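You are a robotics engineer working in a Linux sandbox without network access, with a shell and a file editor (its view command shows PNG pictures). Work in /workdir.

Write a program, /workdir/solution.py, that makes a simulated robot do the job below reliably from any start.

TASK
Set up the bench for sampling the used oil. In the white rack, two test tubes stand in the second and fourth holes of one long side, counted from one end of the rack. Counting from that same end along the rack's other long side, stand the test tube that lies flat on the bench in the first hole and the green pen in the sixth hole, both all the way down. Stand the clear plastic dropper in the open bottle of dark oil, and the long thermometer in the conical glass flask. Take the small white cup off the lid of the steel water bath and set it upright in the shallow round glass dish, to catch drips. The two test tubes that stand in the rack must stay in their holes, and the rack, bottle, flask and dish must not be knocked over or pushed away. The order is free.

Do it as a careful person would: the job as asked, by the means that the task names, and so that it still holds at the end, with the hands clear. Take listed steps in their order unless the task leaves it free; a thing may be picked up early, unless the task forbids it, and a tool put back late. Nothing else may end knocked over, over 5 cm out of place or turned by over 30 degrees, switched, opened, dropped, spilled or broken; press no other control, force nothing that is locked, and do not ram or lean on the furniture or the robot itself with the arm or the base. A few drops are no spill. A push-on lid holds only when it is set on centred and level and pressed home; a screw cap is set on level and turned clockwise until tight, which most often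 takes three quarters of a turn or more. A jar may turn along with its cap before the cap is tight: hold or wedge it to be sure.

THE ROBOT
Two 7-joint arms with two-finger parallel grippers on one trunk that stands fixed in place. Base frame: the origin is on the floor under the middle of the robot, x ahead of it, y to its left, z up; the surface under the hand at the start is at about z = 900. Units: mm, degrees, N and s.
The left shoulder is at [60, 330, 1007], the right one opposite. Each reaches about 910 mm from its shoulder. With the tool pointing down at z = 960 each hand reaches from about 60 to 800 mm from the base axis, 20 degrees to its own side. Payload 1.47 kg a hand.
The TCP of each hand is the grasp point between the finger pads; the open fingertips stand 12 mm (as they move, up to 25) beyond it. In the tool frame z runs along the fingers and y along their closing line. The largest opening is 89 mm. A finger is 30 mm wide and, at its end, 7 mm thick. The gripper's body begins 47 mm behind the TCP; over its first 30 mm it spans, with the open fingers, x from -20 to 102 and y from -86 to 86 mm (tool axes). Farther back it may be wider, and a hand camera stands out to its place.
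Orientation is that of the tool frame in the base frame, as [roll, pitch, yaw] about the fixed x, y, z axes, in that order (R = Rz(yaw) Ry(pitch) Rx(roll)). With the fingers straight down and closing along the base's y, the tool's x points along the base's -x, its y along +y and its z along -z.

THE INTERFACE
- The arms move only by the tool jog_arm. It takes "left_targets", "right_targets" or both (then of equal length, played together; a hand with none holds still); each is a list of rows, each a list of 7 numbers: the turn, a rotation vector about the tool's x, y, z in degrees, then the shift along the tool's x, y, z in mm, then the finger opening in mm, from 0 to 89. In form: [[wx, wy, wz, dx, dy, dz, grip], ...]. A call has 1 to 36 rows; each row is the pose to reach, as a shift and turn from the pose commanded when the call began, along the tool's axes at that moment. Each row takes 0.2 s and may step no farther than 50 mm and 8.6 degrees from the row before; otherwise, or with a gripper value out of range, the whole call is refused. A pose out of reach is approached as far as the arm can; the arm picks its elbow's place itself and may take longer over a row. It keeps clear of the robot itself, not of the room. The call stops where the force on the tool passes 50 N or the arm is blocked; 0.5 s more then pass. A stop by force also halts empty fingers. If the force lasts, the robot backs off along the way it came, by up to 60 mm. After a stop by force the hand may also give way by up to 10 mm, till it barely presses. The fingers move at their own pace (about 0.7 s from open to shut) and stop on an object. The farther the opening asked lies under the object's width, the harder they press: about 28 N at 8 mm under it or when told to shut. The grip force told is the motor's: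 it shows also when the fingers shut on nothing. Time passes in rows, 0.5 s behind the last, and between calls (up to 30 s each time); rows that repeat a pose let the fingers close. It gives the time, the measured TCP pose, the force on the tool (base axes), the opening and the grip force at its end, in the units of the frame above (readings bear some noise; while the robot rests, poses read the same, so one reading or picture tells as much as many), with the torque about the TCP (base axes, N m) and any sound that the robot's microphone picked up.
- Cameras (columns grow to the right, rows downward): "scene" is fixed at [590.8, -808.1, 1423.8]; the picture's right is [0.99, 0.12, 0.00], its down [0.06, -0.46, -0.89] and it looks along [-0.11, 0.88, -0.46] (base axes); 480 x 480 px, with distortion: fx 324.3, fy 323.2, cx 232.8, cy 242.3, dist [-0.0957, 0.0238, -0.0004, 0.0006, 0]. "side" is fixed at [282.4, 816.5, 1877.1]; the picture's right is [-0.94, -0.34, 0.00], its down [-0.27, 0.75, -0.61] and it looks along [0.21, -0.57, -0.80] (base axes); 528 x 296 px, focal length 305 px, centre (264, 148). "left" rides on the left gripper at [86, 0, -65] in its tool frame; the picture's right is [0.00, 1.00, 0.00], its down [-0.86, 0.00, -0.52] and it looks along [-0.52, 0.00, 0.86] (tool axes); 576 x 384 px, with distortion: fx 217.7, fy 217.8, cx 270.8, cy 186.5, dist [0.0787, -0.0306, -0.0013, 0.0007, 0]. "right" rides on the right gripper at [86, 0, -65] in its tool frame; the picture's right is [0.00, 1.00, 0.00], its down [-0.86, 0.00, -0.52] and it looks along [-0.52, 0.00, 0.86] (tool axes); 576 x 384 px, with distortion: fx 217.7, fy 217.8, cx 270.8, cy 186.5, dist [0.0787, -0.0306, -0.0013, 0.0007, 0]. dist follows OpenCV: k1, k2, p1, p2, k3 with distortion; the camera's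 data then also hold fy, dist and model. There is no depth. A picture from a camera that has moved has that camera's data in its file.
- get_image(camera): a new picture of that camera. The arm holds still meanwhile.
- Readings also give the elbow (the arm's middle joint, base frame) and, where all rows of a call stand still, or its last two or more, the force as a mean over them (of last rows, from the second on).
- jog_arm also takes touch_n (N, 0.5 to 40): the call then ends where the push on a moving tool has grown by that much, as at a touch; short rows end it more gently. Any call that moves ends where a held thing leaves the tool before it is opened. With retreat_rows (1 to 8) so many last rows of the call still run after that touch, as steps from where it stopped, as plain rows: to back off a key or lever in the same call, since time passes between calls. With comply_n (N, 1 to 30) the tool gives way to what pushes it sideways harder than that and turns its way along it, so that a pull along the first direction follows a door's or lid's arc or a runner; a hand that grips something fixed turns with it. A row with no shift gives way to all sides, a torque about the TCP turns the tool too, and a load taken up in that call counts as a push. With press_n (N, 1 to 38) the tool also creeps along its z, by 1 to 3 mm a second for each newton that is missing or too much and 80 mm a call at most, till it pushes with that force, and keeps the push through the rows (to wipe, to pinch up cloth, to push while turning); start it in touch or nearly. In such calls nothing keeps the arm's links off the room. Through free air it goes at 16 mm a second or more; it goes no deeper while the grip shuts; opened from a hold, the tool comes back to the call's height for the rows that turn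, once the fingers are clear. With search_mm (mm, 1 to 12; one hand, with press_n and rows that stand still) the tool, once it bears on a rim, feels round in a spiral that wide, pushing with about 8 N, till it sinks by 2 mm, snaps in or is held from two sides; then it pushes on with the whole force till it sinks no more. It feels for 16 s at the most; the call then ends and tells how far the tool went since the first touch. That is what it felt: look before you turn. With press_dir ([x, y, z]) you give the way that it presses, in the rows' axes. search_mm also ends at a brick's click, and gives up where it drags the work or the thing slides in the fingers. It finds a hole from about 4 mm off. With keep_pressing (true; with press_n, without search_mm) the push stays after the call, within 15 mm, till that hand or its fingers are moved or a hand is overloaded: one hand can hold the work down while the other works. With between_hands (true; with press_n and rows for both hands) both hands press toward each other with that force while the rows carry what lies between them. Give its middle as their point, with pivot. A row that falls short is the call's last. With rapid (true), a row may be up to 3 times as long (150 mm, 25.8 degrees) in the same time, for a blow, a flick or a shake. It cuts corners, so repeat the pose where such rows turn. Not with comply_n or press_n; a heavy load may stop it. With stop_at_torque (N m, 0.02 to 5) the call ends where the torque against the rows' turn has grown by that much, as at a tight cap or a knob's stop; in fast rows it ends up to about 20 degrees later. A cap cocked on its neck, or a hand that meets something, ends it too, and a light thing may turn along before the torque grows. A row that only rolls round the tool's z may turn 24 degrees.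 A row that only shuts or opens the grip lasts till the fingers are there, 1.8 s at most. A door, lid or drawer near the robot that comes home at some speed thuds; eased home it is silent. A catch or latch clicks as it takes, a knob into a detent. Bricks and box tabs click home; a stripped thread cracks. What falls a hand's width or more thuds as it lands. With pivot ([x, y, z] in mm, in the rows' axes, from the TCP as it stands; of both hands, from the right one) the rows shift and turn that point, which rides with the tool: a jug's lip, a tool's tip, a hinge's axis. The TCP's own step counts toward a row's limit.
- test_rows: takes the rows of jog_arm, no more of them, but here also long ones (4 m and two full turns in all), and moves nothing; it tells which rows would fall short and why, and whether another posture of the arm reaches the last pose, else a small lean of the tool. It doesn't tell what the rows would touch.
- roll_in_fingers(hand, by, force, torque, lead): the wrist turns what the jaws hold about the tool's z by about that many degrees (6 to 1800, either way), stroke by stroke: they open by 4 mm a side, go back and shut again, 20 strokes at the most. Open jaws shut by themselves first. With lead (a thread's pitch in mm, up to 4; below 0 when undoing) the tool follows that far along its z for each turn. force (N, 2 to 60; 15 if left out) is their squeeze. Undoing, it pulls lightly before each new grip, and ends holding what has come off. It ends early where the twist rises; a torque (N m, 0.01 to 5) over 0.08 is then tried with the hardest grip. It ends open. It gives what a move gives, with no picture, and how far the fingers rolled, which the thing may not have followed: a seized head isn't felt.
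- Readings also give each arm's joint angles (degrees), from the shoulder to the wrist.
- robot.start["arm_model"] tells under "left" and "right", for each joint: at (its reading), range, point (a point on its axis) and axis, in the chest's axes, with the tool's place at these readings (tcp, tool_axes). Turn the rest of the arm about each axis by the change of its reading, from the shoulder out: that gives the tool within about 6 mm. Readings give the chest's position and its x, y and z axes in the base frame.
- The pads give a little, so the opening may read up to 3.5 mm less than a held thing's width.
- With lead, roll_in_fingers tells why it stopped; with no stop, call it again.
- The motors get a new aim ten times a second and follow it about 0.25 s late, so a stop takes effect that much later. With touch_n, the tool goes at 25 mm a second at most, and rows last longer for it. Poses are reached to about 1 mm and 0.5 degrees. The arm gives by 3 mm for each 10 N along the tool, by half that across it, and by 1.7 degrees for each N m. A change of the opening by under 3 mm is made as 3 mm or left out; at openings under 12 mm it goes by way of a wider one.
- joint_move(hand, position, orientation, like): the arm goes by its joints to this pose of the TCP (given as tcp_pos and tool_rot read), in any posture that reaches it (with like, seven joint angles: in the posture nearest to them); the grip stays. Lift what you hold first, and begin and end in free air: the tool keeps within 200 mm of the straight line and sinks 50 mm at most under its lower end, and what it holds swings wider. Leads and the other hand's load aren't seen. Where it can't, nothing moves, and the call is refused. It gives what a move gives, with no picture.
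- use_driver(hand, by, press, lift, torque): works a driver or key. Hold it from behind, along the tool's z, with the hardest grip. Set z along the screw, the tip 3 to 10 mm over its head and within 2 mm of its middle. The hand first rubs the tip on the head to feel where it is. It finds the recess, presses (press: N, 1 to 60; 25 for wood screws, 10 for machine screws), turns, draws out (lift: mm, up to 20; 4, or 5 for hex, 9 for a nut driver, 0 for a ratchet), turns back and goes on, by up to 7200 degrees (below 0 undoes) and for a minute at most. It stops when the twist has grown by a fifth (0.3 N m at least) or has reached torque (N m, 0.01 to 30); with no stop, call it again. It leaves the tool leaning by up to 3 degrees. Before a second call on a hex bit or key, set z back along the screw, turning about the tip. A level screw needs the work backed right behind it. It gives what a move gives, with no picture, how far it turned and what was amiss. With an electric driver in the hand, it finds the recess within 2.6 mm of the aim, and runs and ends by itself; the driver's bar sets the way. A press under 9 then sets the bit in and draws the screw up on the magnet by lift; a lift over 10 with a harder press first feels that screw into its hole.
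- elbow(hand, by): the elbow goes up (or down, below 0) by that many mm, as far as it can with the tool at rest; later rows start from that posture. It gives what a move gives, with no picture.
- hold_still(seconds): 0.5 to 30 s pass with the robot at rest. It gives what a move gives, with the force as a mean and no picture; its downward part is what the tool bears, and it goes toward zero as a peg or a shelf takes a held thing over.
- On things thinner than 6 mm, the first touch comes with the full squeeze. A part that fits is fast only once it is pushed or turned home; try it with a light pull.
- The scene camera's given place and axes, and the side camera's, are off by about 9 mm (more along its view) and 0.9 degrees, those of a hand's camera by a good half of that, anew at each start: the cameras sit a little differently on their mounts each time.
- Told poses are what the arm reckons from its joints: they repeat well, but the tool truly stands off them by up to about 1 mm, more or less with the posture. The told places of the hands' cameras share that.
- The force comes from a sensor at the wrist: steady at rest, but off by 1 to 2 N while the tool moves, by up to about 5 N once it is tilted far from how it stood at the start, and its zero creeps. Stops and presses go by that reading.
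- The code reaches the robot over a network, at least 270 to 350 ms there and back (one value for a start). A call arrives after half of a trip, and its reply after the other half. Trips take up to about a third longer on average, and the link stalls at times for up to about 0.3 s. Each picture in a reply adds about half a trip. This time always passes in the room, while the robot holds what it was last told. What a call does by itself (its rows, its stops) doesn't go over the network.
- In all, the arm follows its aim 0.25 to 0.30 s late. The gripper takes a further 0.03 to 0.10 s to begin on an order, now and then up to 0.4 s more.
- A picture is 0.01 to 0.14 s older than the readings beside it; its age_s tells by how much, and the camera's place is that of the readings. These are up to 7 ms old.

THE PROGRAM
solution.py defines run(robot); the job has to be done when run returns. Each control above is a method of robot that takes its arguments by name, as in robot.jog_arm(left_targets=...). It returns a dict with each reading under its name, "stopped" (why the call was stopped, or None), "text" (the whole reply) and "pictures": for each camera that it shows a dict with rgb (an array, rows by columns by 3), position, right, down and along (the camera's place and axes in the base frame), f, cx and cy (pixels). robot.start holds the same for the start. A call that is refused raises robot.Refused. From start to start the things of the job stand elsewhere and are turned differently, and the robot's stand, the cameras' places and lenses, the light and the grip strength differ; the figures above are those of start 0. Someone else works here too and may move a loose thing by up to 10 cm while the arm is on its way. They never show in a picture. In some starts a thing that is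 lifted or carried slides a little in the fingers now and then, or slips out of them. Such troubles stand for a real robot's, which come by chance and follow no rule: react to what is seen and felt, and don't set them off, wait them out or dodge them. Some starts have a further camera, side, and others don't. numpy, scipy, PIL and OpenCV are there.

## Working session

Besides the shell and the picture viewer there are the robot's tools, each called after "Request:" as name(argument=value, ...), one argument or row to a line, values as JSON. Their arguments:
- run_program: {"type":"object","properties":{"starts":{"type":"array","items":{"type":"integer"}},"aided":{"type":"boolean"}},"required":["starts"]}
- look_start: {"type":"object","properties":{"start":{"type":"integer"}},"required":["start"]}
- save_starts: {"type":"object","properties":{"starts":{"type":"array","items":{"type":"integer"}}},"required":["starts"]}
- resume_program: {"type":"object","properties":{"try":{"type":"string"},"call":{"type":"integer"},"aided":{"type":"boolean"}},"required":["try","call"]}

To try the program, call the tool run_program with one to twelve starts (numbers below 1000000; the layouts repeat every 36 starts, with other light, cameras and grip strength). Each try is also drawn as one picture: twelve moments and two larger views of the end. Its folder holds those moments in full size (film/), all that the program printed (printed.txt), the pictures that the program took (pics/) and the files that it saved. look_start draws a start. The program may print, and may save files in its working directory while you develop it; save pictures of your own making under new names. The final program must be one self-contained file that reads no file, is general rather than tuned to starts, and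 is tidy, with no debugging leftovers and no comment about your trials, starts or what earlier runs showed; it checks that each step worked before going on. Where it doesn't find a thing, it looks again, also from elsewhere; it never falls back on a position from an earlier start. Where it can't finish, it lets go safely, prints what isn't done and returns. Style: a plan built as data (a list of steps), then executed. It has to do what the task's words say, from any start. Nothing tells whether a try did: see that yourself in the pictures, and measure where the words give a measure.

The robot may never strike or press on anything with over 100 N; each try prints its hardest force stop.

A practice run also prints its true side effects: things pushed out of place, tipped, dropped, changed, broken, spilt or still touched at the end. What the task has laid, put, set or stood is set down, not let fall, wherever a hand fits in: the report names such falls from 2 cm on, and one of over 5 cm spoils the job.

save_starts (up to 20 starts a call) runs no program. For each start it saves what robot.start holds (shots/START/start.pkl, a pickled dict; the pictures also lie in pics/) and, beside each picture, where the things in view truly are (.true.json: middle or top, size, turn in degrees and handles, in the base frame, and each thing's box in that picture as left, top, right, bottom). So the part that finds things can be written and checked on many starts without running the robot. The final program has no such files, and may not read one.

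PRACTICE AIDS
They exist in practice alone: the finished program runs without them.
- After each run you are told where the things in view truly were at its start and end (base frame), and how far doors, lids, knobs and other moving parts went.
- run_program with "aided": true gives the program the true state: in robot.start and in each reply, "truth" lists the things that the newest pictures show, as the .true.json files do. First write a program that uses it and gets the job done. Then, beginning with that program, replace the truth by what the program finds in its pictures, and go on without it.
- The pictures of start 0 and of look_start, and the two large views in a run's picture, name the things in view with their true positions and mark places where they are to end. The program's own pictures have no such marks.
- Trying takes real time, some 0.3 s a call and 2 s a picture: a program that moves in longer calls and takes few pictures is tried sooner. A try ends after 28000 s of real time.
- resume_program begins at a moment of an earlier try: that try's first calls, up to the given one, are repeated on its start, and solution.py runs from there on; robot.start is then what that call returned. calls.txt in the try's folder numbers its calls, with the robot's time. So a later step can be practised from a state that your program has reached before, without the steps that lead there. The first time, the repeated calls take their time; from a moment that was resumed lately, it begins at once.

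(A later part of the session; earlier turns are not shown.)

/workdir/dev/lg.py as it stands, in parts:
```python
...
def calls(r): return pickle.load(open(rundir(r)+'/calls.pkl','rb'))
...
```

Request:
run_program(
  starts=[580,581,582,583,584,585,586,588,589,590,591,592],
)

```text
start 580: the program ran to its end; ended at 876 s after 435 calls; force stops 0; side effects: weigh cup tipped; picture: runs/043_start580/film.png
truly, at the start (base frame, mm): pen middle [566.0, -175.0, 905.0], turned -77.0 degrees; rk top [679.0, -198.0, 904.0], turned -81.0 degrees; dropper middle [451.0, -408.0, 907.0], turned -22.0 degrees; used engine oil bottle middle [464.0, -264.0, 966.0], turned -95.0 degrees; lab thermometer middle [351.0, -30.0, 905.0], turned -102.0 degrees; conical flask middle [809.0, -242.0, 972.0], turned -64.0 degrees; test tube middle [538.0, -38.0, 908.0], turned -32.0 degrees; rk top [657.0, -49.0, 904.0], turned -81.0 degrees; small white cup middle [570.0, 585.0, 1198.0], turned -90.0 degrees; petri dish middle [360.0, 411.0, 907.0], turned 87.0 degrees; test tube middle [690.0, -71.0, 979.0], turned 153.0 degrees; test tube middle [699.0, -131.0, 979.0], turned 153.0 degrees; warming bath return hose middle [673.0, 280.0, 1283.0]; steel bath lid middle [565.0, 410.0, 1207.0], turned -90.0 degrees
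truly, at the end (base frame, mm): pen middle [684.0, -193.0, 974.0], turned -139.0 degrees; rk top [680.0, -199.0, 904.0], turned -81.0 degrees; dropper middle [461.0, -267.0, 981.0], turned 68.0 degrees; used engine oil bottle middle [464.0, -264.0, 966.0], turned -95.0 degrees; lab thermometer middle [799.0, -245.0, 1054.0], turned -152.0 degrees; conical flask middle [809.0, -242.0, 972.0], turned -64.0 degrees; test tube middle [652.0, -49.0, 979.0], turned 137.0 degrees; rk top [657.0, -50.0, 904.0], turned -81.0 degrees; small white cup middle [140.0, 275.0, 13.0], turned 148.0 degrees; petri dish middle [360.0, 411.0, 907.0], turned 87.0 degrees; test tube middle [690.0, -72.0, 979.0], turned 152.0 degrees; test tube middle [699.0, -132.0, 979.0], turned 152.0 degrees
truly, parts that move: rotameter valve turns from 0 (shut) to 270 (open) degrees: 0 at the start, 0 to 0 on the way, 0 at the end; warming bath switch turns from -10 (shut) to 10 (open) degrees: 10 at the start, 10 to 10 on the way, 10 at the end; centrifuge speed knob turns from 0 (shut) to 270 (open) degrees: 0 at the start, 0 to 0 on the way, 0 at the end; centrifuge lid turns from 0 (shut) to 100 (open) degrees: -0 at the start, -0 to -0 on the way, -0 at the end; warming bath socket flap turns from 0 (shut) to 115 (open) degrees: 28.3 at the start, 28.3 to 28.3 on the way, 28.3 at the end; centrifuge power button slides from 0 (shut) to 2 (open) mm: -0 at the start, -0 to -0 on the way, -0 at the end; warming bath temperature knob turns from 0 (shut) to 270 (open) degrees: 98 at the start, 98 to 98 on the way, 98 at the end; air pump knob turns from 0 (shut) to 270 (open) degrees: 0 at the start, 0 to 0 on the way, 0 at the end
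Not done: the cup in the dish (the cup is not to be seen).

start 581: the program ran to its end; ended at 739 s after 319 calls; force stops 0; side effects: none; picture: runs/043_start581/film.png
truly, at the start (base frame, mm): pen middle [518.0, -212.0, 905.0], turned -120.0 degrees; rk top [766.0, -187.0, 904.0], turned -26.0 degrees; dropper middle [450.0, -367.0, 907.0], turned -69.0 degrees; used engine oil bottle middle [421.0, -239.0, 966.0], turned -179.0 degrees; lab thermometer middle [354.0, -122.0, 905.0], turned 92.0 degrees; conical flask middle [806.0, -317.0, 972.0], turned -121.0 degrees; test tube middle [525.0, 25.0, 908.0], turned 99.0 degrees; rk top [630.0, -122.0, 904.0], turned -26.0 degrees; small white cup middle [570.0, 585.0, 1198.0], turned -90.0 degrees; petri dish middle [412.0, 121.0, 907.0], turned 165.0 degrees; test tube middle [667.0, -107.0, 979.0], turned -152.0 degrees; test tube middle [721.0, -133.0, 979.0], turned -152.0 degrees; warming bath return hose middle [673.0, 280.0, 1283.0]; steel bath lid middle [565.0, 410.0, 1207.0], turned -90.0 degrees
truly, at the end (base frame, mm): pen middle [772.0, -184.0, 974.0], turned -146.0 degrees; rk top [766.0, -187.0, 904.0], turned -26.0 degrees; dropper middle [419.0, -235.0, 981.0], turned -34.0 degrees; used engine oil bottle middle [421.0, -239.0, 966.0], turned -179.0 degrees; lab thermometer middle [801.0, -327.0, 1054.0], turned -114.0 degrees; conical flask middle [806.0, -317.0, 972.0], turned -121.0 degrees; test tube middle [625.0, -125.0, 979.0], turned -137.0 degrees; rk top [630.0, -122.0, 904.0], turned -26.0 degrees; small white cup middle [411.0, 122.0, 915.0], turned -120.0 degrees; petri dish middle [412.0, 121.0, 907.0], turned 165.0 degrees; test tube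 middle [667.0, -107.0, 979.0], turned -152.0 degrees; test tube middle [721.0, -133.0, 979.0], turned -152.0 degrees; air pump knob middle [418.0, 753.0, 1004.0], turned to 0.0 degrees (shut 0.0, open 270.0)
truly, parts that move: rotameter valve turns from 0 (shut) to 270 (open) degrees: 0 at the start, 0 to 0 on the way, 0 at the end; air pump knob turns from 0 (shut) to 270 (open) degrees: 0 at the start, 0 to 0 on the way, 0 at the end; centrifuge speed knob turns from 0 (shut) to 270 (open) degrees: 0 at the start, 0 to 0 on the way, 0 at the end; centrifuge lid turns from 0 (shut) to 100 (open) degrees: -0 at the start, -0 to -0 on the way, -0 at the end; centrifuge power button slides from 0 (shut) to 2 (open) mm: -0 at the start, -0 to -0 on the way, -0 at the end; warming bath socket flap turns from 0 (shut) to 115 (open) degrees: 28.3 at the start, 28.3 to 28.3 on the way, 28.3 at the end; spare socket flap turns from 0 (shut) to 115 (open) degrees: -0 at the start, -0 to -0 on the way, -0 at the end; centre boss thumb screw turns from 0 (shut) to 180 (open) degrees: -0 at the start, -0 to -0 on the way, -0 at the end

start 582: the program ran to its end; ended at 646 s after 283 calls; force stops 0; side effects: none; picture: runs/043_start582/film.png
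truly, at the start (base frame, mm): pen middle [401.0, -312.0, 905.0], turned -115.0 degrees; rk top [710.0, -79.0, 904.0], turned -145.0 degrees; dropper middle [565.0, -98.0, 907.0], turned -11.0 degrees; used engine oil bottle middle [563.0, -289.0, 966.0], turned 56.0 degrees; lab thermometer middle [450.0, -33.0, 905.0], turned -87.0 degrees; conical flask middle [713.0, -276.0, 972.0], turned 99.0 degrees; test tube middle [549.0, -3.0, 908.0], turned -133.0 degrees; rk top [834.0, 7.0, 904.0], turned -145.0 degrees; small white cup middle [620.0, 685.0, 1198.0], turned -90.0 degrees; petri dish middle [523.0, 248.0, 907.0], turned -19.0 degrees; test tube middle [828.0, -32.0, 979.0], turned 89.0 degrees; test tube middle [779.0, -66.0, 979.0], turned 89.0 degrees
truly, at the end (base frame, mm): pen middle [717.0, -79.0, 974.0], turned 170.0 degrees; rk top [710.0, -79.0, 904.0], turned -145.0 degrees; dropper middle [561.0, -287.0, 981.0], turned -49.0 degrees; used engine oil bottle middle [563.0, -289.0, 966.0], turned 56.0 degrees; lab thermometer middle [724.0, -276.0, 1054.0], turned -5.0 degrees; conical flask middle [713.0, -276.0, 972.0], turned 99.0 degrees; test tube middle [835.0, 7.0, 979.0], turned 1.0 degrees; rk top [834.0, 7.0, 904.0], turned -145.0 degrees; small white cup middle [521.0, 249.0, 915.0], turned -106.0 degrees; petri dish middle [523.0, 248.0, 907.0], turned -19.0 degrees; test tube middle [828.0, -32.0, 979.0], turned 89.0 degrees; test tube middle [779.0, -66.0, 979.0], turned 89.0 degrees
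truly, parts that move: rotameter valve turns from 0 (shut) to 270 (open) degrees: 0 at the start, 0 to 0 on the way, 0 at the end; air pump knob turns from 0 (shut) to 270 (open) degrees: 0 at the start, 0 to 0 on the way, 0 at the end; centrifuge speed knob turns from 0 (shut) to 270 (open) degrees: 0 at the start, 0 to 0 on the way, 0 at the end; centrifuge lid turns from 0 (shut) to 100 (open) degrees: -0 at the start, -0 to -0 on the way, -0 at the end; centrifuge power button slides from 0 (shut) to 2 (open) mm: -0 at the start, -0 to -0 on the way, -0 at the end; warming bath socket flap turns from 0 (shut) to 115 (open) degrees: 28.3 at the start, 28.3 to 28.3 on the way, 28.3 at the end; spare socket flap turns from 0 (shut) to 115 (open) degrees: -0 at the start, -0 to -0 on the way, -0 at the end; warming bath switch turns from -10 (shut) to 10 (open) degrees: 10 at the start, 10 to 10 on the way, 10 at the end

start 583: the program ran to its end; ended at 665 s after 305 calls; force stops 0; side effects: none; picture: runs/043_start583/film.png
truly, at the start (base frame, mm): pen middle [648.0, -206.0, 905.0], turned 111.0 degrees; rk top [902.0, -199.0, 904.0], turned -40.0 degrees; dropper middle [555.0, -172.0, 907.0], turned -107.0 degrees; used engine oil bottle middle [651.0, -340.0, 966.0], turned 135.0 degrees; lab thermometer middle [461.0, -239.0, 905.0], turned -88.0 degrees; conical flask middle [803.0, -331.0, 972.0], turned 116.0 degrees; test tube middle [640.0, 3.0, 908.0], turned -73.0 degrees; rk top [787.0, -102.0, 904.0], turned -40.0 degrees; small white cup middle [670.0, 635.0, 1198.0], turned -90.0 degrees; petri dish middle [545.0, 163.0, 907.0], turned 33.0 degrees; test tube middle [826.0, -97.0, 979.0], turned -166.0 degrees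; test tube middle [872.0, -136.0, 979.0], turned -166.0 degrees
truly, at the end (base frame, mm): pen middle [902.0, -191.0, 975.0], turned -88.0 degrees; rk top [902.0, -199.0, 904.0], turned -40.0 degrees; dropper middle [649.0, -337.0, 981.0], turned -41.0 degrees; used engine oil bottle middle [651.0, -340.0, 966.0], turned 135.0 degrees; lab thermometer middle [793.0, -328.0, 1054.0], turned 169.0 degrees; conical flask middle [803.0, -331.0, 972.0], turned 116.0 degrees; test tube middle [788.0, -100.0, 979.0], turned 33.0 degrees; rk top [787.0, -102.0, 904.0], turned -40.0 degrees; small white cup middle [545.0, 165.0, 915.0], turned -151.0 degrees; petri dish middle [545.0, 163.0, 907.0], turned 33.0 degrees; test tube middle [826.0, -97.0, 979.0], turned -166.0 degrees; test tube middle [872.0, -136.0, 979.0], turned -166.0 degrees
truly, parts that move: rotameter valve turns from 0 (shut) to 270 (open) degrees: 0 at the start, 0 to 0 on the way, 0 at the end; air pump knob turns from 0 (shut) to 270 (open) degrees: 0 at the start, 0 to 0 on the way, 0 at the end; centrifuge speed knob turns from 0 (shut) to 270 (open) degrees: 0 at the start, 0 to 0 on the way, 0 at the end; centrifuge lid turns from 0 (shut) to 100 (open) degrees: -0 at the start, -0 to -0 on the way, -0 at the end; centrifuge power button slides from 0 (shut) to 2 (open) mm: -0 at the start, -0 to -0 on the way, -0 at the end; warming bath socket flap turns from 0 (shut) to 115 (open) degrees: 28.3 at the start, 28.3 to 28.3 on the way, 28.3 at the end; upper boss thumb screw turns from 0 (shut) to 180 (open) degrees: -0 at the start, -0 to -0 on the way, -0 at the end; spare socket flap turns from 0 (shut) to 115 (open) degrees: -0 at the start, -0 to -0 on the way, -0 at the end

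start 584: the program ran to its end; ended at 668 s after 307 calls; force stops 0; side effects: none; picture: runs/043_start584/film.png
truly, at the start (base frame, mm): pen middle [570.0, -153.0, 905.0], turned -162.0 degrees; rk top [750.0, -68.0, 904.0], turned -83.0 degrees; dropper middle [419.0, -413.0, 907.0], turned -107.0 degrees; used engine oil bottle middle [535.0, -346.0, 966.0], turned -16.0 degrees; lab thermometer middle [425.0, -24.0, 905.0], turned 96.0 degrees; conical flask middle [848.0, -206.0, 972.0], turned 83.0 degrees; test tube middle [662.0, 133.0, 908.0], turned -98.0 degrees; rk top [732.0, 82.0, 904.0], turned -83.0 degrees; small white cup middle [620.0, 635.0, 1198.0], turned -90.0 degrees; petri dish middle [435.0, 413.0, 907.0], turned 102.0 degrees; test tube middle [764.0, 59.0, 979.0], turned 151.0 degrees; test tube middle [771.0, -1.0, 979.0], turned 151.0 degrees; warming bath return hose middle [723.0, 330.0, 1283.0]; steel bath lid middle [615.0, 460.0, 1207.0], turned -90.0 degrees
truly, at the end (base frame, mm): pen middle [743.0, -70.0, 975.0], turned 16.0 degrees; rk top [750.0, -68.0, 904.0], turned -83.0 degrees; dropper middle [534.0, -346.0, 981.0], turned 46.0 degrees; used engine oil bottle middle [536.0, -345.0, 966.0], turned -16.0 degrees; lab thermometer middle [858.0, -209.0, 1054.0], turned -10.0 degrees; conical flask middle [848.0, -206.0, 972.0], turned 83.0 degrees; test tube middle [734.0, 84.0, 979.0], turned 40.0 degrees; rk top [732.0, 82.0, 904.0], turned -83.0 degrees; small white cup middle [436.0, 416.0, 915.0], turned 149.0 degrees; petri dish middle [435.0, 413.0, 907.0], turned 102.0 degrees; test tube middle [764.0, 59.0, 979.0], turned 151.0 degrees; test tube middle [771.0, -1.0, 979.0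], turned 151.0 degrees
truly, parts that move: rotameter valve turns from 0 (shut) to 270 (open) degrees: 0 at the start, 0 to 0 on the way, 0 at the end; air pump knob turns from 0 (shut) to 270 (open) degrees: 0 at the start, 0 to 0 on the way, 0 at the end; centrifuge lid turns from 0 (shut) to 100 (open) degrees: -0 at the start, -0 to -0 on the way, -0 at the end; centrifuge speed knob turns from 0 (shut) to 270 (open) degrees: 0 at the start, 0 to 0 on the way, 0 at the end; centrifuge power button slides from 0 (shut) to 2 (open) mm: -0 at the start, -0 to -0 on the way, -0 at the end; warming bath socket flap turns from 0 (shut) to 115 (open) degrees: 28.3 at the start, 28.3 to 28.3 on the way, 28.3 at the end; warming bath switch turns from -10 (shut) to 10 (open) degrees: 10 at the start, 10 to 10 on the way, 10 at the end; centre boss wing screw turns from 0 (shut) to 180 (open) degrees: 0 at the start, 0 to 0 on the way, 0 at the end

start 585: the program ran to its end; ended at 774 s after 372 calls; force stops 0; side effects: none; picture: runs/043_start585/film.png
truly, at the start (base frame, mm): pen middle [685.0, -320.0, 905.0], turned -13.0 degrees; rk top [573.0, -233.0, 904.0], turned -82.0 degrees; dropper middle [438.0, -375.0, 907.0], turned -87.0 degrees; used engine oil bottle middle [512.0, -361.0, 966.0], turned 152.0 degrees; lab thermometer middle [370.0, 4.0, 905.0], turned 76.0 degrees; conical flask middle [770.0, -201.0, 972.0], turned 138.0 degrees; test tube middle [530.0, 80.0, 908.0], turned -124.0 degrees; rk top [551.0, -84.0, 904.0], turned -82.0 degrees; small white cup middle [570.0, 635.0, 1198.0], turned -90.0 degrees; petri dish middle [380.0, 270.0, 907.0], turned -163.0 degrees; test tube middle [584.0, -106.0,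 979.0], turned 152.0 degrees; test tube middle [593.0, -166.0, 979.0], turned 153.0 degrees; warming bath return hose middle [673.0, 330.0, 1283.0]
truly, at the end (base frame, mm): pen middle [566.0, -228.0, 974.0], turned -46.0 degrees; rk top [573.0, -233.0, 904.0], turned -82.0 degrees; dropper middle [512.0, -361.0, 980.0], turned -57.0 degrees; used engine oil bottle middle [512.0, -361.0, 966.0], turned 152.0 degrees; lab thermometer middle [780.0, -198.0, 1053.0], turned 20.0 degrees; conical flask middle [770.0, -201.0, 972.0], turned 138.0 degrees; test tube middle [546.0, -82.0, 979.0], turned 159.0 degrees; rk top [551.0, -84.0, 904.0], turned -82.0 degrees; small white cup middle [377.0, 270.0, 915.0], turned -76.0 degrees; petri dish middle [380.0, 270.0, 907.0], turned -163.0 degrees; test tube middle [584.0, -106.0, 979.0], turned 153.0 degrees; test tube middle [593.0, -166.0, 979.0], turned 152.0 degrees
truly, parts that move: rotameter valve turns from 0 (shut) to 270 (open) degrees: 0 at the start, 0 to 0 on the way, 0 at the end; air pump knob turns from 0 (shut) to 270 (open) degrees: 0 at the start, 0 to 0 on the way, 0 at the end; centrifuge speed knob turns from 0 (shut) to 270 (open) degrees: 0 at the start, 0 to 0 on the way, 0 at the end; centrifuge lid turns from 0 (shut) to 100 (open) degrees: -0 at the start, -0 to -0 on the way, -0 at the end; warming bath socket flap turns from 0 (shut) to 115 (open) degrees: 28.3 at the start, 28.3 to 28.3 on the way, 28.3 at the end; spare socket flap turns from 0 (shut) to 115 (open) degrees: -0 at the start, -0 to -0 on the way, -0 at the end; warming bath switch turns from -10 (shut) to 10 (open) degrees: 10 at the start, 10 to 10 on the way, 10 at the end; warming bath temperature knob turns from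 0 (shut) to 270 (open) degrees: 98 at the start, 98 to 98 on the way, 98 at the end

start 586: the program ran to its end; ended at 648 s after 300 calls; force stops 0; side effects: none; picture: runs/043_start586/film.png
truly, at the start (base frame, mm): pen middle [586.0, -127.0, 905.0], turned 122.0 degrees; rk top [812.0, -89.0, 904.0], turned -23.0 degrees; dropper middle [446.0, -329.0, 907.0], turned 96.0 degrees; used engine oil bottle middle [607.0, -330.0, 966.0], turned 151.0 degrees; lab thermometer middle [399.0, 7.0, 905.0], turned 97.0 degrees; conical flask middle [939.0, -280.0, 972.0], turned -167.0 degrees; test tube middle [480.0, 192.0, 908.0], turned -61.0 degrees; rk top [673.0, -31.0, 904.0], turned -23.0 degrees; small white cup middle [619.0, 635.0, 1198.0], turned -90.0 degrees; petri dish middle [459.0, 392.0, 907.0], turned 10.0 degrees; test tube middle [709.0, -14.0, 979.0], turned -149.0 degrees; test tube middle [765.0, -38.0, 979.0], turned -149.0 degrees; warming bath return hose middle [723.0, 330.0, 1283.0]; steel bath lid middle [615.0, 460.0, 1207.0], turned -90.0 degrees
truly, at the end (base frame, mm): pen middle [805.0, -92.0, 975.0], turned 7.0 degrees; rk top [812.0, -89.0, 904.0], turned -23.0 degrees; dropper middle [605.0, -328.0, 981.0], turned -12.0 degrees; used engine oil bottle middle [607.0, -330.0, 966.0], turned 151.0 degrees; lab thermometer middle [929.0, -277.0, 1047.0], turned 159.0 degrees; conical flask middle [939.0, -280.0, 972.0], turned -167.0 degrees; test tube middle [671.0, -30.0, 979.0], turned 157.0 degrees; rk top [673.0, -31.0, 904.0], turned -23.0 degrees; small white cup middle [457.0, 393.0, 915.0], turned 165.0 degrees; petri dish middle [459.0, 392.0, 907.0], turned 10.0 degrees; test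 tube middle [709.0, -14.0, 979.0], turned -149.0 degrees; test tube middle [765.0, -38.0, 979.0], turned -149.0 degrees
truly, parts that move: air pump knob turns from 0 (shut) to 270 (open) degrees: 0 at the start, 0 to 0 on the way, 0 at the end; centrifuge speed knob turns from 0 (shut) to 270 (open) degrees: 0 at the start, 0 to 0 on the way, 0 at the end; centrifuge lid turns from 0 (shut) to 100 (open) degrees: -0 at the start, -0 to -0 on the way, -0 at the end; centrifuge power button slides from 0 (shut) to 2 (open) mm: -0 at the start, -0 to -0 on the way, -0 at the end; warming bath socket flap turns from 0 (shut) to 115 (open) degrees: 28.3 at the start, 28.3 to 28.3 on the way, 28.3 at the end; rotameter valve turns from 0 (shut) to 270 (open) degrees: 0 at the start, 0 to 0 on the way, 0 at the end; warming bath switch turns from -10 (shut) to 10 (open) degrees: 10 at the start, 10 to 10 on the way, 10 at the end; centre boss wing screw turns from 0 (shut) to 180 (open) degrees: 0 at the start, 0 to 0 on the way, 0 at the end

start 588: the program ran to its end; ended at 608 s after 286 calls; force stops 0; side effects: none; picture: runs/043_start588/film.png
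truly, at the start (base frame, mm): pen middle [588.0, -188.0, 905.0], turned 151.0 degrees; rk top [730.0, -198.0, 904.0], turned -98.0 degrees; dropper middle [423.0, -332.0, 907.0], turned -16.0 degrees; used engine oil bottle middle [655.0, -323.0, 966.0], turned 135.0 degrees; lab thermometer middle [445.0, 53.0, 905.0], turned 98.0 degrees; conical flask middle [867.0, -293.0, 972.0], turned 6.0 degrees; test tube middle [517.0, 85.0, 908.0], turned -99.0 degrees; rk top [750.0, -48.0, 904.0], turned -98.0 degrees; small white cup middle [619.0, 635.0, 1198.0], turned -90.0 degrees; petri dish middle [413.0, 433.0, 907.0], turned -26.0 degrees; test tube middle [775.0, -78.0, 979.0], turned 136.0 degrees; test tube middle [767.0, -138.0, 979.0], turned 136.0 degrees
truly, at the end (base frame, mm): pen middle [724.0, -191.0, 974.0], turned -53.0 degrees; rk top [730.0, -198.0, 904.0], turned -98.0 degrees; dropper middle [653.0, -324.0, 981.0], turned 33.0 degrees; used engine oil bottle middle [655.0, -323.0, 966.0], turned 135.0 degrees; lab thermometer middle [868.0, -304.0, 1054.0], turned -92.0 degrees; conical flask middle [867.0, -293.0, 972.0], turned 6.0 degrees; test tube middle [745.0, -49.0, 979.0], turned 170.0 degrees; rk top [750.0, -48.0, 904.0], turned -98.0 degrees; small white cup middle [409.0, 433.0, 915.0], turned 147.0 degrees; petri dish middle [413.0, 433.0, 907.0], turned -26.0 degrees; test tube middle [775.0, -78.0, 979.0], turned 136.0 degrees; test tube middle [767.0, -138.0, 979.0], turned 136.0 degrees
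truly, parts that move: warming bath switch turns from -10 (shut) to 10 (open) degrees: 10 at the start, 10 to 10 on the way, 10 at the end; warming bath temperature knob turns from 0 (shut) to 270 (open) degrees: 98 at the start, 98 to 98 on the way, 98 at the end; rotameter valve turns from 0 (shut) to 270 (open) degrees: 0 at the start, 0 to 0 on the way, 0 at the end; air pump knob turns from 0 (shut) to 270 (open) degrees: 0 at the start, 0 to 0 on the way, 0 at the end; centrifuge speed knob turns from 0 (shut) to 270 (open) degrees: 0 at the start, 0 to 0 on the way, 0 at the end; centrifuge lid turns from 0 (shut) to 100 (open) degrees: -0 at the start, -0 to -0 on the way, -0 at the end; centrifuge power button slides from 0 (shut) to 2 (open) mm: -0 at the start, -0 to -0 on the way, -0 at the end; warming bath socket flap turns from 0 (shut) to 115 (open) degrees: 28.3 at the start, 28.3 to 28.3 on the way, 28.3 at the end

start 589: the program ran to its end; ended at 714 s after 329 calls; force stops 0; side effects: none; picture: runs/043_start589/film.png
truly, at the start (base frame, mm): pen middle [579.0, -279.0, 905.0], turned -173.0 degrees; rk top [800.0, -115.0, 904.0], turned -24.0 degrees; dropper middle [517.0, -198.0, 907.0], turned 31.0 degrees; used engine oil bottle middle [872.0, -208.0, 966.0], turned -71.0 degrees; lab thermometer middle [420.0, 34.0, 905.0], turned -85.0 degrees; conical flask middle [715.0, -293.0, 972.0], turned -103.0 degrees; test tube middle [521.0, -5.0, 908.0], turned 97.0 degrees; rk top [661.0, -55.0, 904.0], turned -24.0 degrees; small white cup middle [620.0, 685.0, 1198.0], turned -90.0 degrees; petri dish middle [405.0, 430.0, 907.0], turned -119.0 degrees; test tube middle [698.0, -39.0, 979.0], turned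 -150.0 degrees; test tube middle [753.0, -63.0, 979.0], turned -150.0 degrees; warming bath return hose middle [723.0, 380.0, 1283.0]
truly, at the end (base frame, mm): pen middle [793.0, -118.0, 974.0], turned 43.0 degrees; rk top [799.0, -115.0, 904.0], turned -24.0 degrees; dropper middle [868.0, -209.0, 981.0], turned 19.0 degrees; used engine oil bottle middle [872.0, -208.0, 966.0], turned -71.0 degrees; lab thermometer middle [717.0, -283.0, 1054.0], turned 79.0 degrees; conical flask middle [715.0, -293.0, 972.0], turned -103.0 degrees; test tube middle [657.0, -57.0, 978.0], turned -156.0 degrees; rk top [662.0, -54.0, 904.0], turned -24.0 degrees; small white cup middle [404.0, 429.0, 915.0], turned 134.0 degrees; petri dish middle [405.0, 430.0, 907.0], turned -119.0 degrees; test tube middle [698.0, -38.0, 979.0], turned -149.0 degrees; test tube middle [753.0, -63.0, 979.0], turned -150.0 degrees
truly, parts that move: rotameter valve turns from 0 (shut) to 270 (open) degrees: 0 at the start, 0 to 0 on the way, 0 at the end; air pump knob turns from 0 (shut) to 270 (open) degrees: 0 at the start, 0 to 0 on the way, 0 at the end; centrifuge lid turns from 0 (shut) to 100 (open) degrees: -0 at the start, -0 to -0 on the way, -0 at the end; centrifuge speed knob turns from 0 (shut) to 270 (open) degrees: 0 at the start, 0 to 0 on the way, 0 at the end; warming bath socket flap turns from 0 (shut) to 115 (open) degrees: 28.3 at the start, 28.3 to 28.3 on the way, 28.3 at the end; centrifuge power button slides from 0 (shut) to 2 (open) mm: -0 at the start, -0 to -0 on the way, -0 at the end; upper boss thumb screw turns from 0 (shut) to 180 (open) degrees: -0 at the start, -0 to -0 on the way, -0 at the end; warming bath switch turns from -10 (shut) to 10 (open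) degrees: 10 at the start, 10 to 10 on the way, 10 at the end

start 590: the program ran to its end; ended at 607 s after 273 calls; force stops 0; side effects: none; picture: runs/043_start590/film.png
truly, at the start (base frame, mm): pen middle [746.0, -338.0, 905.0], turned 0.0 degrees; rk top [630.0, -175.0, 904.0], turned -109.0 degrees; dropper middle [425.0, -432.0, 907.0], turned -37.0 degrees; used engine oil bottle middle [750.0, -412.0, 966.0], turned -176.0 degrees; lab thermometer middle [480.0, -231.0, 905.0], turned -56.0 degrees; conical flask middle [945.0, -263.0, 972.0], turned -30.0 degrees; test tube middle [576.0, 104.0, 908.0], turned -116.0 degrees; rk top [680.0, -33.0, 904.0], turned -109.0 degrees; small white cup middle [619.0, 585.0, 1198.0], turned -90.0 degrees; petri dish middle [443.0, 390.0, 907.0], turned -32.0 degrees; test tube middle [698.0, -67.0, 979.0], turned 125.0 degrees; test tube middle [678.0, -124.0, 979.0], turned 125.0 degrees
truly, at the end (base frame, mm): pen middle [636.0, -171.0, 974.0], turned -140.0 degrees; rk top [630.0, -175.0, 904.0], turned -109.0 degrees; dropper middle [748.0, -410.0, 981.0], turned -36.0 degrees; used engine oil bottle middle [750.0, -412.0, 966.0], turned -176.0 degrees; lab thermometer middle [934.0, -264.0, 1047.0], turned -174.0 degrees; conical flask middle [945.0, -263.0, 972.0], turned -30.0 degrees; test tube middle [674.0, -32.0, 979.0], turned 155.0 degrees; rk top [680.0, -33.0, 904.0], turned -109.0 degrees; small white cup middle [441.0, 390.0, 915.0], turned 146.0 degrees; petri dish middle [443.0, 390.0, 907.0], turned -33.0 degrees; test tube middle [699.0, -67.0, 979.0], turned 125.0 degrees; test tube middle [679.0, -124.0, 979.0], turned 125.0 degrees
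truly, parts that move: rotameter valve turns from 0 (shut) to 270 (open) degrees: 0 at the start, 0 to 0 on the way, 0 at the end; air pump knob turns from 0 (shut) to 270 (open) degrees: 0 at the start, 0 to 0 on the way, 0 at the end; centrifuge speed knob turns from 0 (shut) to 270 (open) degrees: 0 at the start, 0 to 0 on the way, 0 at the end; centrifuge lid turns from 0 (shut) to 100 (open) degrees: -0 at the start, -0 to -0 on the way, -0 at the end; centrifuge power button slides from 0 (shut) to 2 (open) mm: -0 at the start, -0 to -0 on the way, -0 at the end; warming bath socket flap turns from 0 (shut) to 115 (open) degrees: 28.3 at the start, 28.3 to 28.3 on the way, 28.3 at the end; warming bath switch turns from -10 (shut) to 10 (open) degrees: 10 at the start, 10 to 10 on the way, 10 at the end; centre boss wing screw turns from 0 (shut) to 180 (open) degrees: 0 at the start, 0 to 0 on the way, 0 at the end

start 591: the program did not end by itself; ended at 150 s after 86 calls; force stops 0; side effects: none; picture: runs/043_start591/film.png
truly, at the start (base frame, mm): pen middle [532.0, 110.0, 905.0], turned 176.0 degrees; rk top [685.0, 473.0, 904.0], turned -74.0 degrees; dropper middle [602.0, 163.0, 907.0], turned -36.0 degrees; used engine oil bottle middle [637.0, 344.0, 966.0], turned 145.0 degrees; lab thermometer middle [332.0, 292.0, 905.0], turned 180.0 degrees; conical flask middle [801.0, 110.0, 972.0], turned 91.0 degrees; test tube middle [530.0, 526.0, 908.0], turned -49.0 degrees; rk top [645.0, 618.0, 904.0], turned -74.0 degrees; small white cup middle [60.0, 816.0, 1198.0], turned -45.0 degrees; petri dish middle [66.0, 542.0, 907.0], turned 82.0 degrees; test tube middle [680.0, 600.0, 979.0], turned 160.0 degrees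; test tube middle [696.0, 542.0, 979.0], turned 160.0 degrees; warming bath return hose middle [348.0, 674.0, 1283.0]; steel bath lid middle [180.0, 689.0, 1207.0], turned -45.0 degrees
truly, at the end (base frame, mm): pen middle [532.0, 110.0, 905.0], turned 176.0 degrees; rk top [685.0, 473.0, 904.0], turned -74.0 degrees; dropper middle [602.0, 163.0, 907.0], turned -36.0 degrees; used engine oil bottle middle [637.0, 344.0, 966.0], turned 145.0 degrees; lab thermometer middle [332.0, 292.0, 905.0], turned 180.0 degrees; conical flask middle [801.0, 110.0, 972.0], turned 91.0 degrees; test tube middle [530.0, 526.0, 908.0], turned -49.0 degrees; rk top [645.0, 618.0, 904.0], turned -74.0 degrees; small white cup middle [60.0, 816.0, 1198.0], turned -45.0 degrees; petri dish middle [66.0, 542.0, 907.0], turned 82.0 degrees; test tube middle [680.0, 600.0, 979.0], turned 160.0 degrees; test tube middle [696.0, 542.0, 979.0], turned 160.0 degrees; centrifuge lid middle [1032.0, 70.0, 1076.0], turned to -0.0 degrees (shut 0.0, open 100.0); lid middle [902.0, 336.0, 908.0], turned -45.0 degrees; centrifuge speed knob middle [948.0, -56.0, 932.0], turned to 0.0 degrees (shut 0.0, open 270.0); centrifuge middle [1034.0, 72.0, 980.0], turned -45.0 degrees
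truly, parts that move: air pump knob turns from 0 (shut) to 270 (open) degrees: 0 at the start, 0 to 0 on the way, 0 at the end; warming bath socket flap turns from 0 (shut) to 115 (open) degrees: 28.3 at the start, 28.3 to 28.3 on the way, 28.3 at the end; centrifuge lid turns from 0 (shut) to 100 (open) degrees: -0 at the start, -0 to -0 on the way, -0 at the end; centrifuge speed knob turns from 0 (shut) to 270 (open) degrees: 0 at the start, 0 to 0 on the way, 0 at the end; centrifuge power button slides from 0 (shut) to 2 (open) mm: -0 at the start, -0 to -0 on the way, -0 at the end

start 592: the program ran to its end; ended at 651 s after 305 calls; force stops 0; side effects: none; picture: runs/043_start592/film.png
truly, at the start (base frame, mm): pen middle [598.0, 313.0, 905.0], turned -116.0 degrees; rk top [783.0, 496.0, 904.0], turned -56.0 degrees; dropper middle [499.0, 239.0, 907.0], turned -66.0 degrees; used engine oil bottle middle [754.0, 250.0, 966.0], turned 107.0 degrees; lab thermometer middle [377.0, 180.0, 905.0], turned 151.0 degrees; conical flask middle [796.0, 385.0, 972.0], turned 48.0 degrees; test tube middle [487.0, 562.0, 908.0], turned 137.0 degrees; rk top [698.0, 620.0, 904.0], turned -56.0 degrees; small white cup middle [-11.0, 887.0, 1198.0], turned -45.0 degrees; petri dish middle [240.0, 442.0, 907.0], turned 66.0 degrees; test tube middle [737.0, 615.0, 979.0], turned 178.0 degrees; test tube middle [771.0, 565.0, 979.0], turned 178.0 degrees; warming bath return hose middle [277.0, 745.0, 1283.0]
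truly, at the end (base frame, mm): pen middle [775.0, 498.0, 974.0], turned -11.0 degrees; rk top [783.0, 497.0, 904.0], turned -56.0 degrees; dropper middle [753.0, 248.0, 981.0], turned 31.0 degrees; used engine oil bottle middle [754.0, 250.0, 966.0], turned 107.0 degrees; lab thermometer middle [786.0, 381.0, 1053.0], turned -159.0 degrees; conical flask middle [796.0, 385.0, 972.0], turned 48.0 degrees; test tube middle [694.0, 621.0, 979.0], turned -174.0 degrees; rk top [699.0, 622.0, 904.0], turned -56.0 degrees; small white cup middle [240.0, 442.0, 915.0], turned -19.0 degrees; petri dish middle [240.0, 442.0, 907.0], turned 66.0 degrees; test tube middle [738.0, 616.0, 979.0], turned 180.0 degrees; test tube middle [772.0, 566.0, 979.0], turned 178.0 degrees; warming bath return hose middle [277.0, 745.0, 1283.0]; steel bath lid middle [109.0, 760.0, 1207.0], turned -45.0 degrees
truly, parts that move: warming bath socket flap turns from 0 (shut) to 115 (open) degrees: 28.3 at the start, 28.3 to 28.3 on the way, 28.3 at the end; centrifuge lid turns from 0 (shut) to 100 (open) degrees: -0 at the start, -0 to -0 on the way, -0 at the end; centrifuge speed knob turns from 0 (shut) to 270 (open) degrees: 0 at the start, 0 to 0 on the way, 0 at the end; centrifuge power button slides from 0 (shut) to 2 (open) mm: -0 at the start, -0 to -0 on the way, -0 at the end; rotameter valve turns from 0 (shut) to 270 (open) degrees: 0 at the start, 0 to 0 on the way, 0 at the end; air pump knob turns from 0 (shut) to 270 (open) degrees: 0 at the start, 0 to 0 on the way, 0 at the end; spare socket flap turns from 0 (shut) to 115 (open) degrees: -0 at the start, -0 to -0 on the way, -0 at the end; warming bath switch turns from -10 (shut) to 10 (open) degrees: 10 at the start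, 10 to 10 on the way, 10 at the end
```

```bash
cd /workdir; ls -la runs/043_start591 runs/043_start591/pics | head -70; cat runs/043_start591/printed.txt; tail -12 runs/043_start591/calls.txt; for s in 588 589 590 591 592; do stat -c '%y %n' runs/043_start$s/pics/000_left.png runs/043_start$s/calls.txt; done; free -m; dmesg 2>/dev/null | tail -5
```

```text
runs/043_start591:
total 1316
drwxr-xr-x   4 agent agent    4096 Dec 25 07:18 .
drwxr-xr-x 215 agent agent   12288 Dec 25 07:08 ..
-rw-r--r--   1 agent agent    1799 Jan  1  1970 calls.txt
drwxr-xr-x   2 agent agent    4096 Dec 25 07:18 film
-rw-r--r--   1 agent agent 1190182 Jan  1  1970 film.png
drwxr-xr-x   2 agent agent    4096 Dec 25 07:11 pics
-rw-r--r--   1 agent agent       0 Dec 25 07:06 printed.txt
-rw-r--r--   1 agent agent  123631 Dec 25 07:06 solution.py

runs/043_start591/pics:
total 6636
drwxr-xr-x 2 agent agent   4096 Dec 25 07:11 .
drwxr-xr-x 4 agent agent   4096 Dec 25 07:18 ..
-rw-r--r-- 1 agent agent    273 Jan  1  1970 000_left.json
-rw-r--r-- 1 agent agent 329776 Jan  1  1970 000_left.png
-rw-r--r-- 1 agent agent    274 Jan  1  1970 000_right.json
-rw-r--r-- 1 agent agent 321262 Jan  1  1970 000_right.png
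-rw-r--r-- 1 agent agent    276 Jan  1  1970 000_scene.json
-rw-r--r-- 1 agent agent 380068 Jan  1  1970 000_scene.png
-rw-r--r-- 1 agent agent    195 Jan  1  1970 000_side.json
-rw-r--r-- 1 agent agent 215929 Jan  1  1970 000_side.png
-rw-r--r-- 1 agent agent    273 Jan  1  1970 017_left.json
-rw-r--r-- 1 agent agent 319633 Jan  1  1970 017_left.png
-rw-r--r-- 1 agent agent    273 Jan  1  1970 024_left.json
-rw-r--r-- 1 agent agent 319505 Jan  1  1970 024_left.png
-rw-r--r-- 1 agent agent    276 Jan  1  1970 029_left.json
-rw-r--r-- 1 agent agent 313268 Jan  1  1970 029_left.png
-rw-r--r-- 1 agent agent    280 Jan  1  1970 037_left.json
-rw-r--r-- 1 agent agent 320479 Jan  1  1970 037_left.png
-rw-r--r-- 1 agent agent    274 Jan  1  1970 041_left.json
-rw-r--r-- 1 agent agent 312751 Jan  1  1970 041_left.png
-rw-r--r-- 1 agent agent    273 Jan  1  1970 045_left.json
-rw-r--r-- 1 agent agent 315676 Jan  1  1970 045_left.png
-rw-r--r-- 1 agent agent    275 Jan  1  1970 049_left.json
-rw-r--r-- 1 agent agent 311261 Jan  1  1970 049_left.png
-rw-r--r-- 1 agent agent    276 Jan  1  1970 052_left.json
-rw-r--r-- 1 agent agent 316471 Jan  1  1970 052_left.png
-rw-r--r-- 1 agent agent    276 Jan  1  1970 057_left.json
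-rw-r--r-- 1 agent agent 314324 Jan  1  1970 057_left.png
-rw-r--r-- 1 agent agent    277 Jan  1  1970 064_left.json
-rw-r--r-- 1 agent agent 315701 Jan  1  1970 064_left.png
-rw-r--r-- 1 agent agent    280 Jan  1  1970 074_right.json
-rw-r--r-- 1 agent agent 316276 Jan  1  1970 074_right.png
-rw-r--r-- 1 agent agent    275 Jan  1  1970 077_right.json
-rw-r--r-- 1 agent agent 312800 Jan  1  1970 077_right.png
-rw-r--r-- 1 agent agent    277 Jan  1  1970 082_right.json
-rw-r--r-- 1 agent agent 331994 Jan  1  1970 082_right.png
-rw-r--r-- 1 agent agent    276 Jan  1  1970 084_right.json
-rw-r--r-- 1 agent agent 329760 Jan  1  1970 084_right.png
-rw-r--r-- 1 agent agent    278 Jan  1  1970 099_left.json
-rw-r--r-- 1 agent agent 314020 Jan  1  1970 099_left.png
-rw-r--r-- 1 agent agent    277 Jan  1  1970 104_left.json
-rw-r--r-- 1 agent agent 321197 Jan  1  1970 104_left.png
-rw-r--r-- 1 agent agent    280 Jan  1  1970 108_left.json
-rw-r--r-- 1 agent agent 317390 Jan  1  1970 108_left.png
75 117.2 s joint_move
76 119.0 s joint_move
77 120.6 s joint_move
78 122.1 s joint_move
79 122.6 s get_image
80 124.5 s joint_move
81 126.2 s joint_move
82 127.8 s joint_move
83 128.1 s get_image
84 147.7 s joint_move
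85 149.2 s joint_move
86 149.5 s get_image
1970-01-01 00:00:00.000000000 +0000 runs/043_start588/pics/000_left.png
1970-01-01 00:00:00.000000000 +0000 runs/043_start588/calls.txt
1970-01-01 00:00:00.000000000 +0000 runs/043_start589/pics/000_left.png
1970-01-01 00:00:00.000000000 +0000 runs/043_start589/calls.txt
1970-01-01 00:00:00.000000000 +0000 runs/043_start590/pics/000_left.png
1970-01-01 00:00:00.000000000 +0000 runs/043_start590/calls.txt
1970-01-01 00:00:00.000000000 +0000 runs/043_start591/pics/000_left.png
1970-01-01 00:00:00.000000000 +0000 runs/043_start591/calls.txt
1970-01-01 00:00:00.000000000 +0000 runs/043_start592/pics/000_left.png
1970-01-01 00:00:00.000000000 +0000 runs/043_start592/calls.txt
               total        used        free      shared  buff/cache   available
Mem:            3984         382        3529          13         309        3601
Swap:              0           0           0
```

```bash
cd /workdir; python - <<'E'
import glob
for d in sorted(glob.glob('runs/043_*')):
    L=[l.split() for l in open(d+'/calls.txt') if l[0].isdigit()]
    s=''.join({'jog_arm':'j','joint_move':'m','get_image':'I','hold_still':'H'}.get(x[3],'?') for x in L)
    print(d[-3:],len(s),[i+1 for i,c in enumerate(s) if c=='H'])
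    if d[-3:] in('580','591','585'): print(s)
E
```

```text
580 435 [220]
mmmmmmmmmmmImImmmmmmmmImmmmImmmImImmImmmImmImmmImmmImmmmImmmmmmmmmmmmmImmImImmmIjmmmmmmmmmmmIjIjjjjmmmmImmmmIjjjjjjjmmmmmmImmmImmmmIjmmmmIjIjjjjmmmmImmmmmIjjjjmmmmmmmmIjmmmmIjIjjjjmmmmmImmmIjjjjjmmImmmmmmmIjmmIjIjjjjmmmHjmImmmImmmmImmImmImmImmmImImmmImmImmmmmImmmmmmmmmmImmmImmmImImmmImmmmImmmImmmImmmmmImmmmIjmmmmmIjIjjjjmmmImmmmmIjjjjjmmmmmmmImmmmmmmmImmImmmImmImImmmImmImmmmmmImmmmmmmmmmmImmmmImmmmImmmmImmmImmImmmImmmmmmImmmmImmmmm
581 319 []
582 283 []
583 305 []
584 307 []
585 372 [163]
mmmmmmmmmmmImImmmmmmmmmmImmImmImImmImmmmImmImmImmImmmmImmmImmmImmmmmmmmmmmmmImmImmmmmmmImmmmmIjmmmmmmmmmIjIjjjjmmmImmmmIjjjjjjjmmmmImmmmmmmmmImmImmmmIjmmmmIjIjjjjHjmmmmImmmImmmImmmmIjmmmmIjIjmmmImmmIjmmmmIjIjjjjjmmmmjjjjjmmmmmIjIjjjjmmmmImmmIjjjjmmmmIjmmmmmmmmmmmIjIjjjjmmmmmImmmmmIjjjjjmImmmmmIjmmmIjIjjjjmmmmmImmIjjjjmmIjmmmmmmmmmmmmIjIjjjjmmmmmImmmImmmmmmIjjjjjmmmImmmm
586 300 []
588 286 []
589 329 []
590 273 []
591 86 []
mmmmmmmmmmmmImmmmmImmmImmmmmImmImmmImmImImmmImmmmmImmmmmmmImImmmImImmmmmmmmmmmImmmImmI
592 305 []
```

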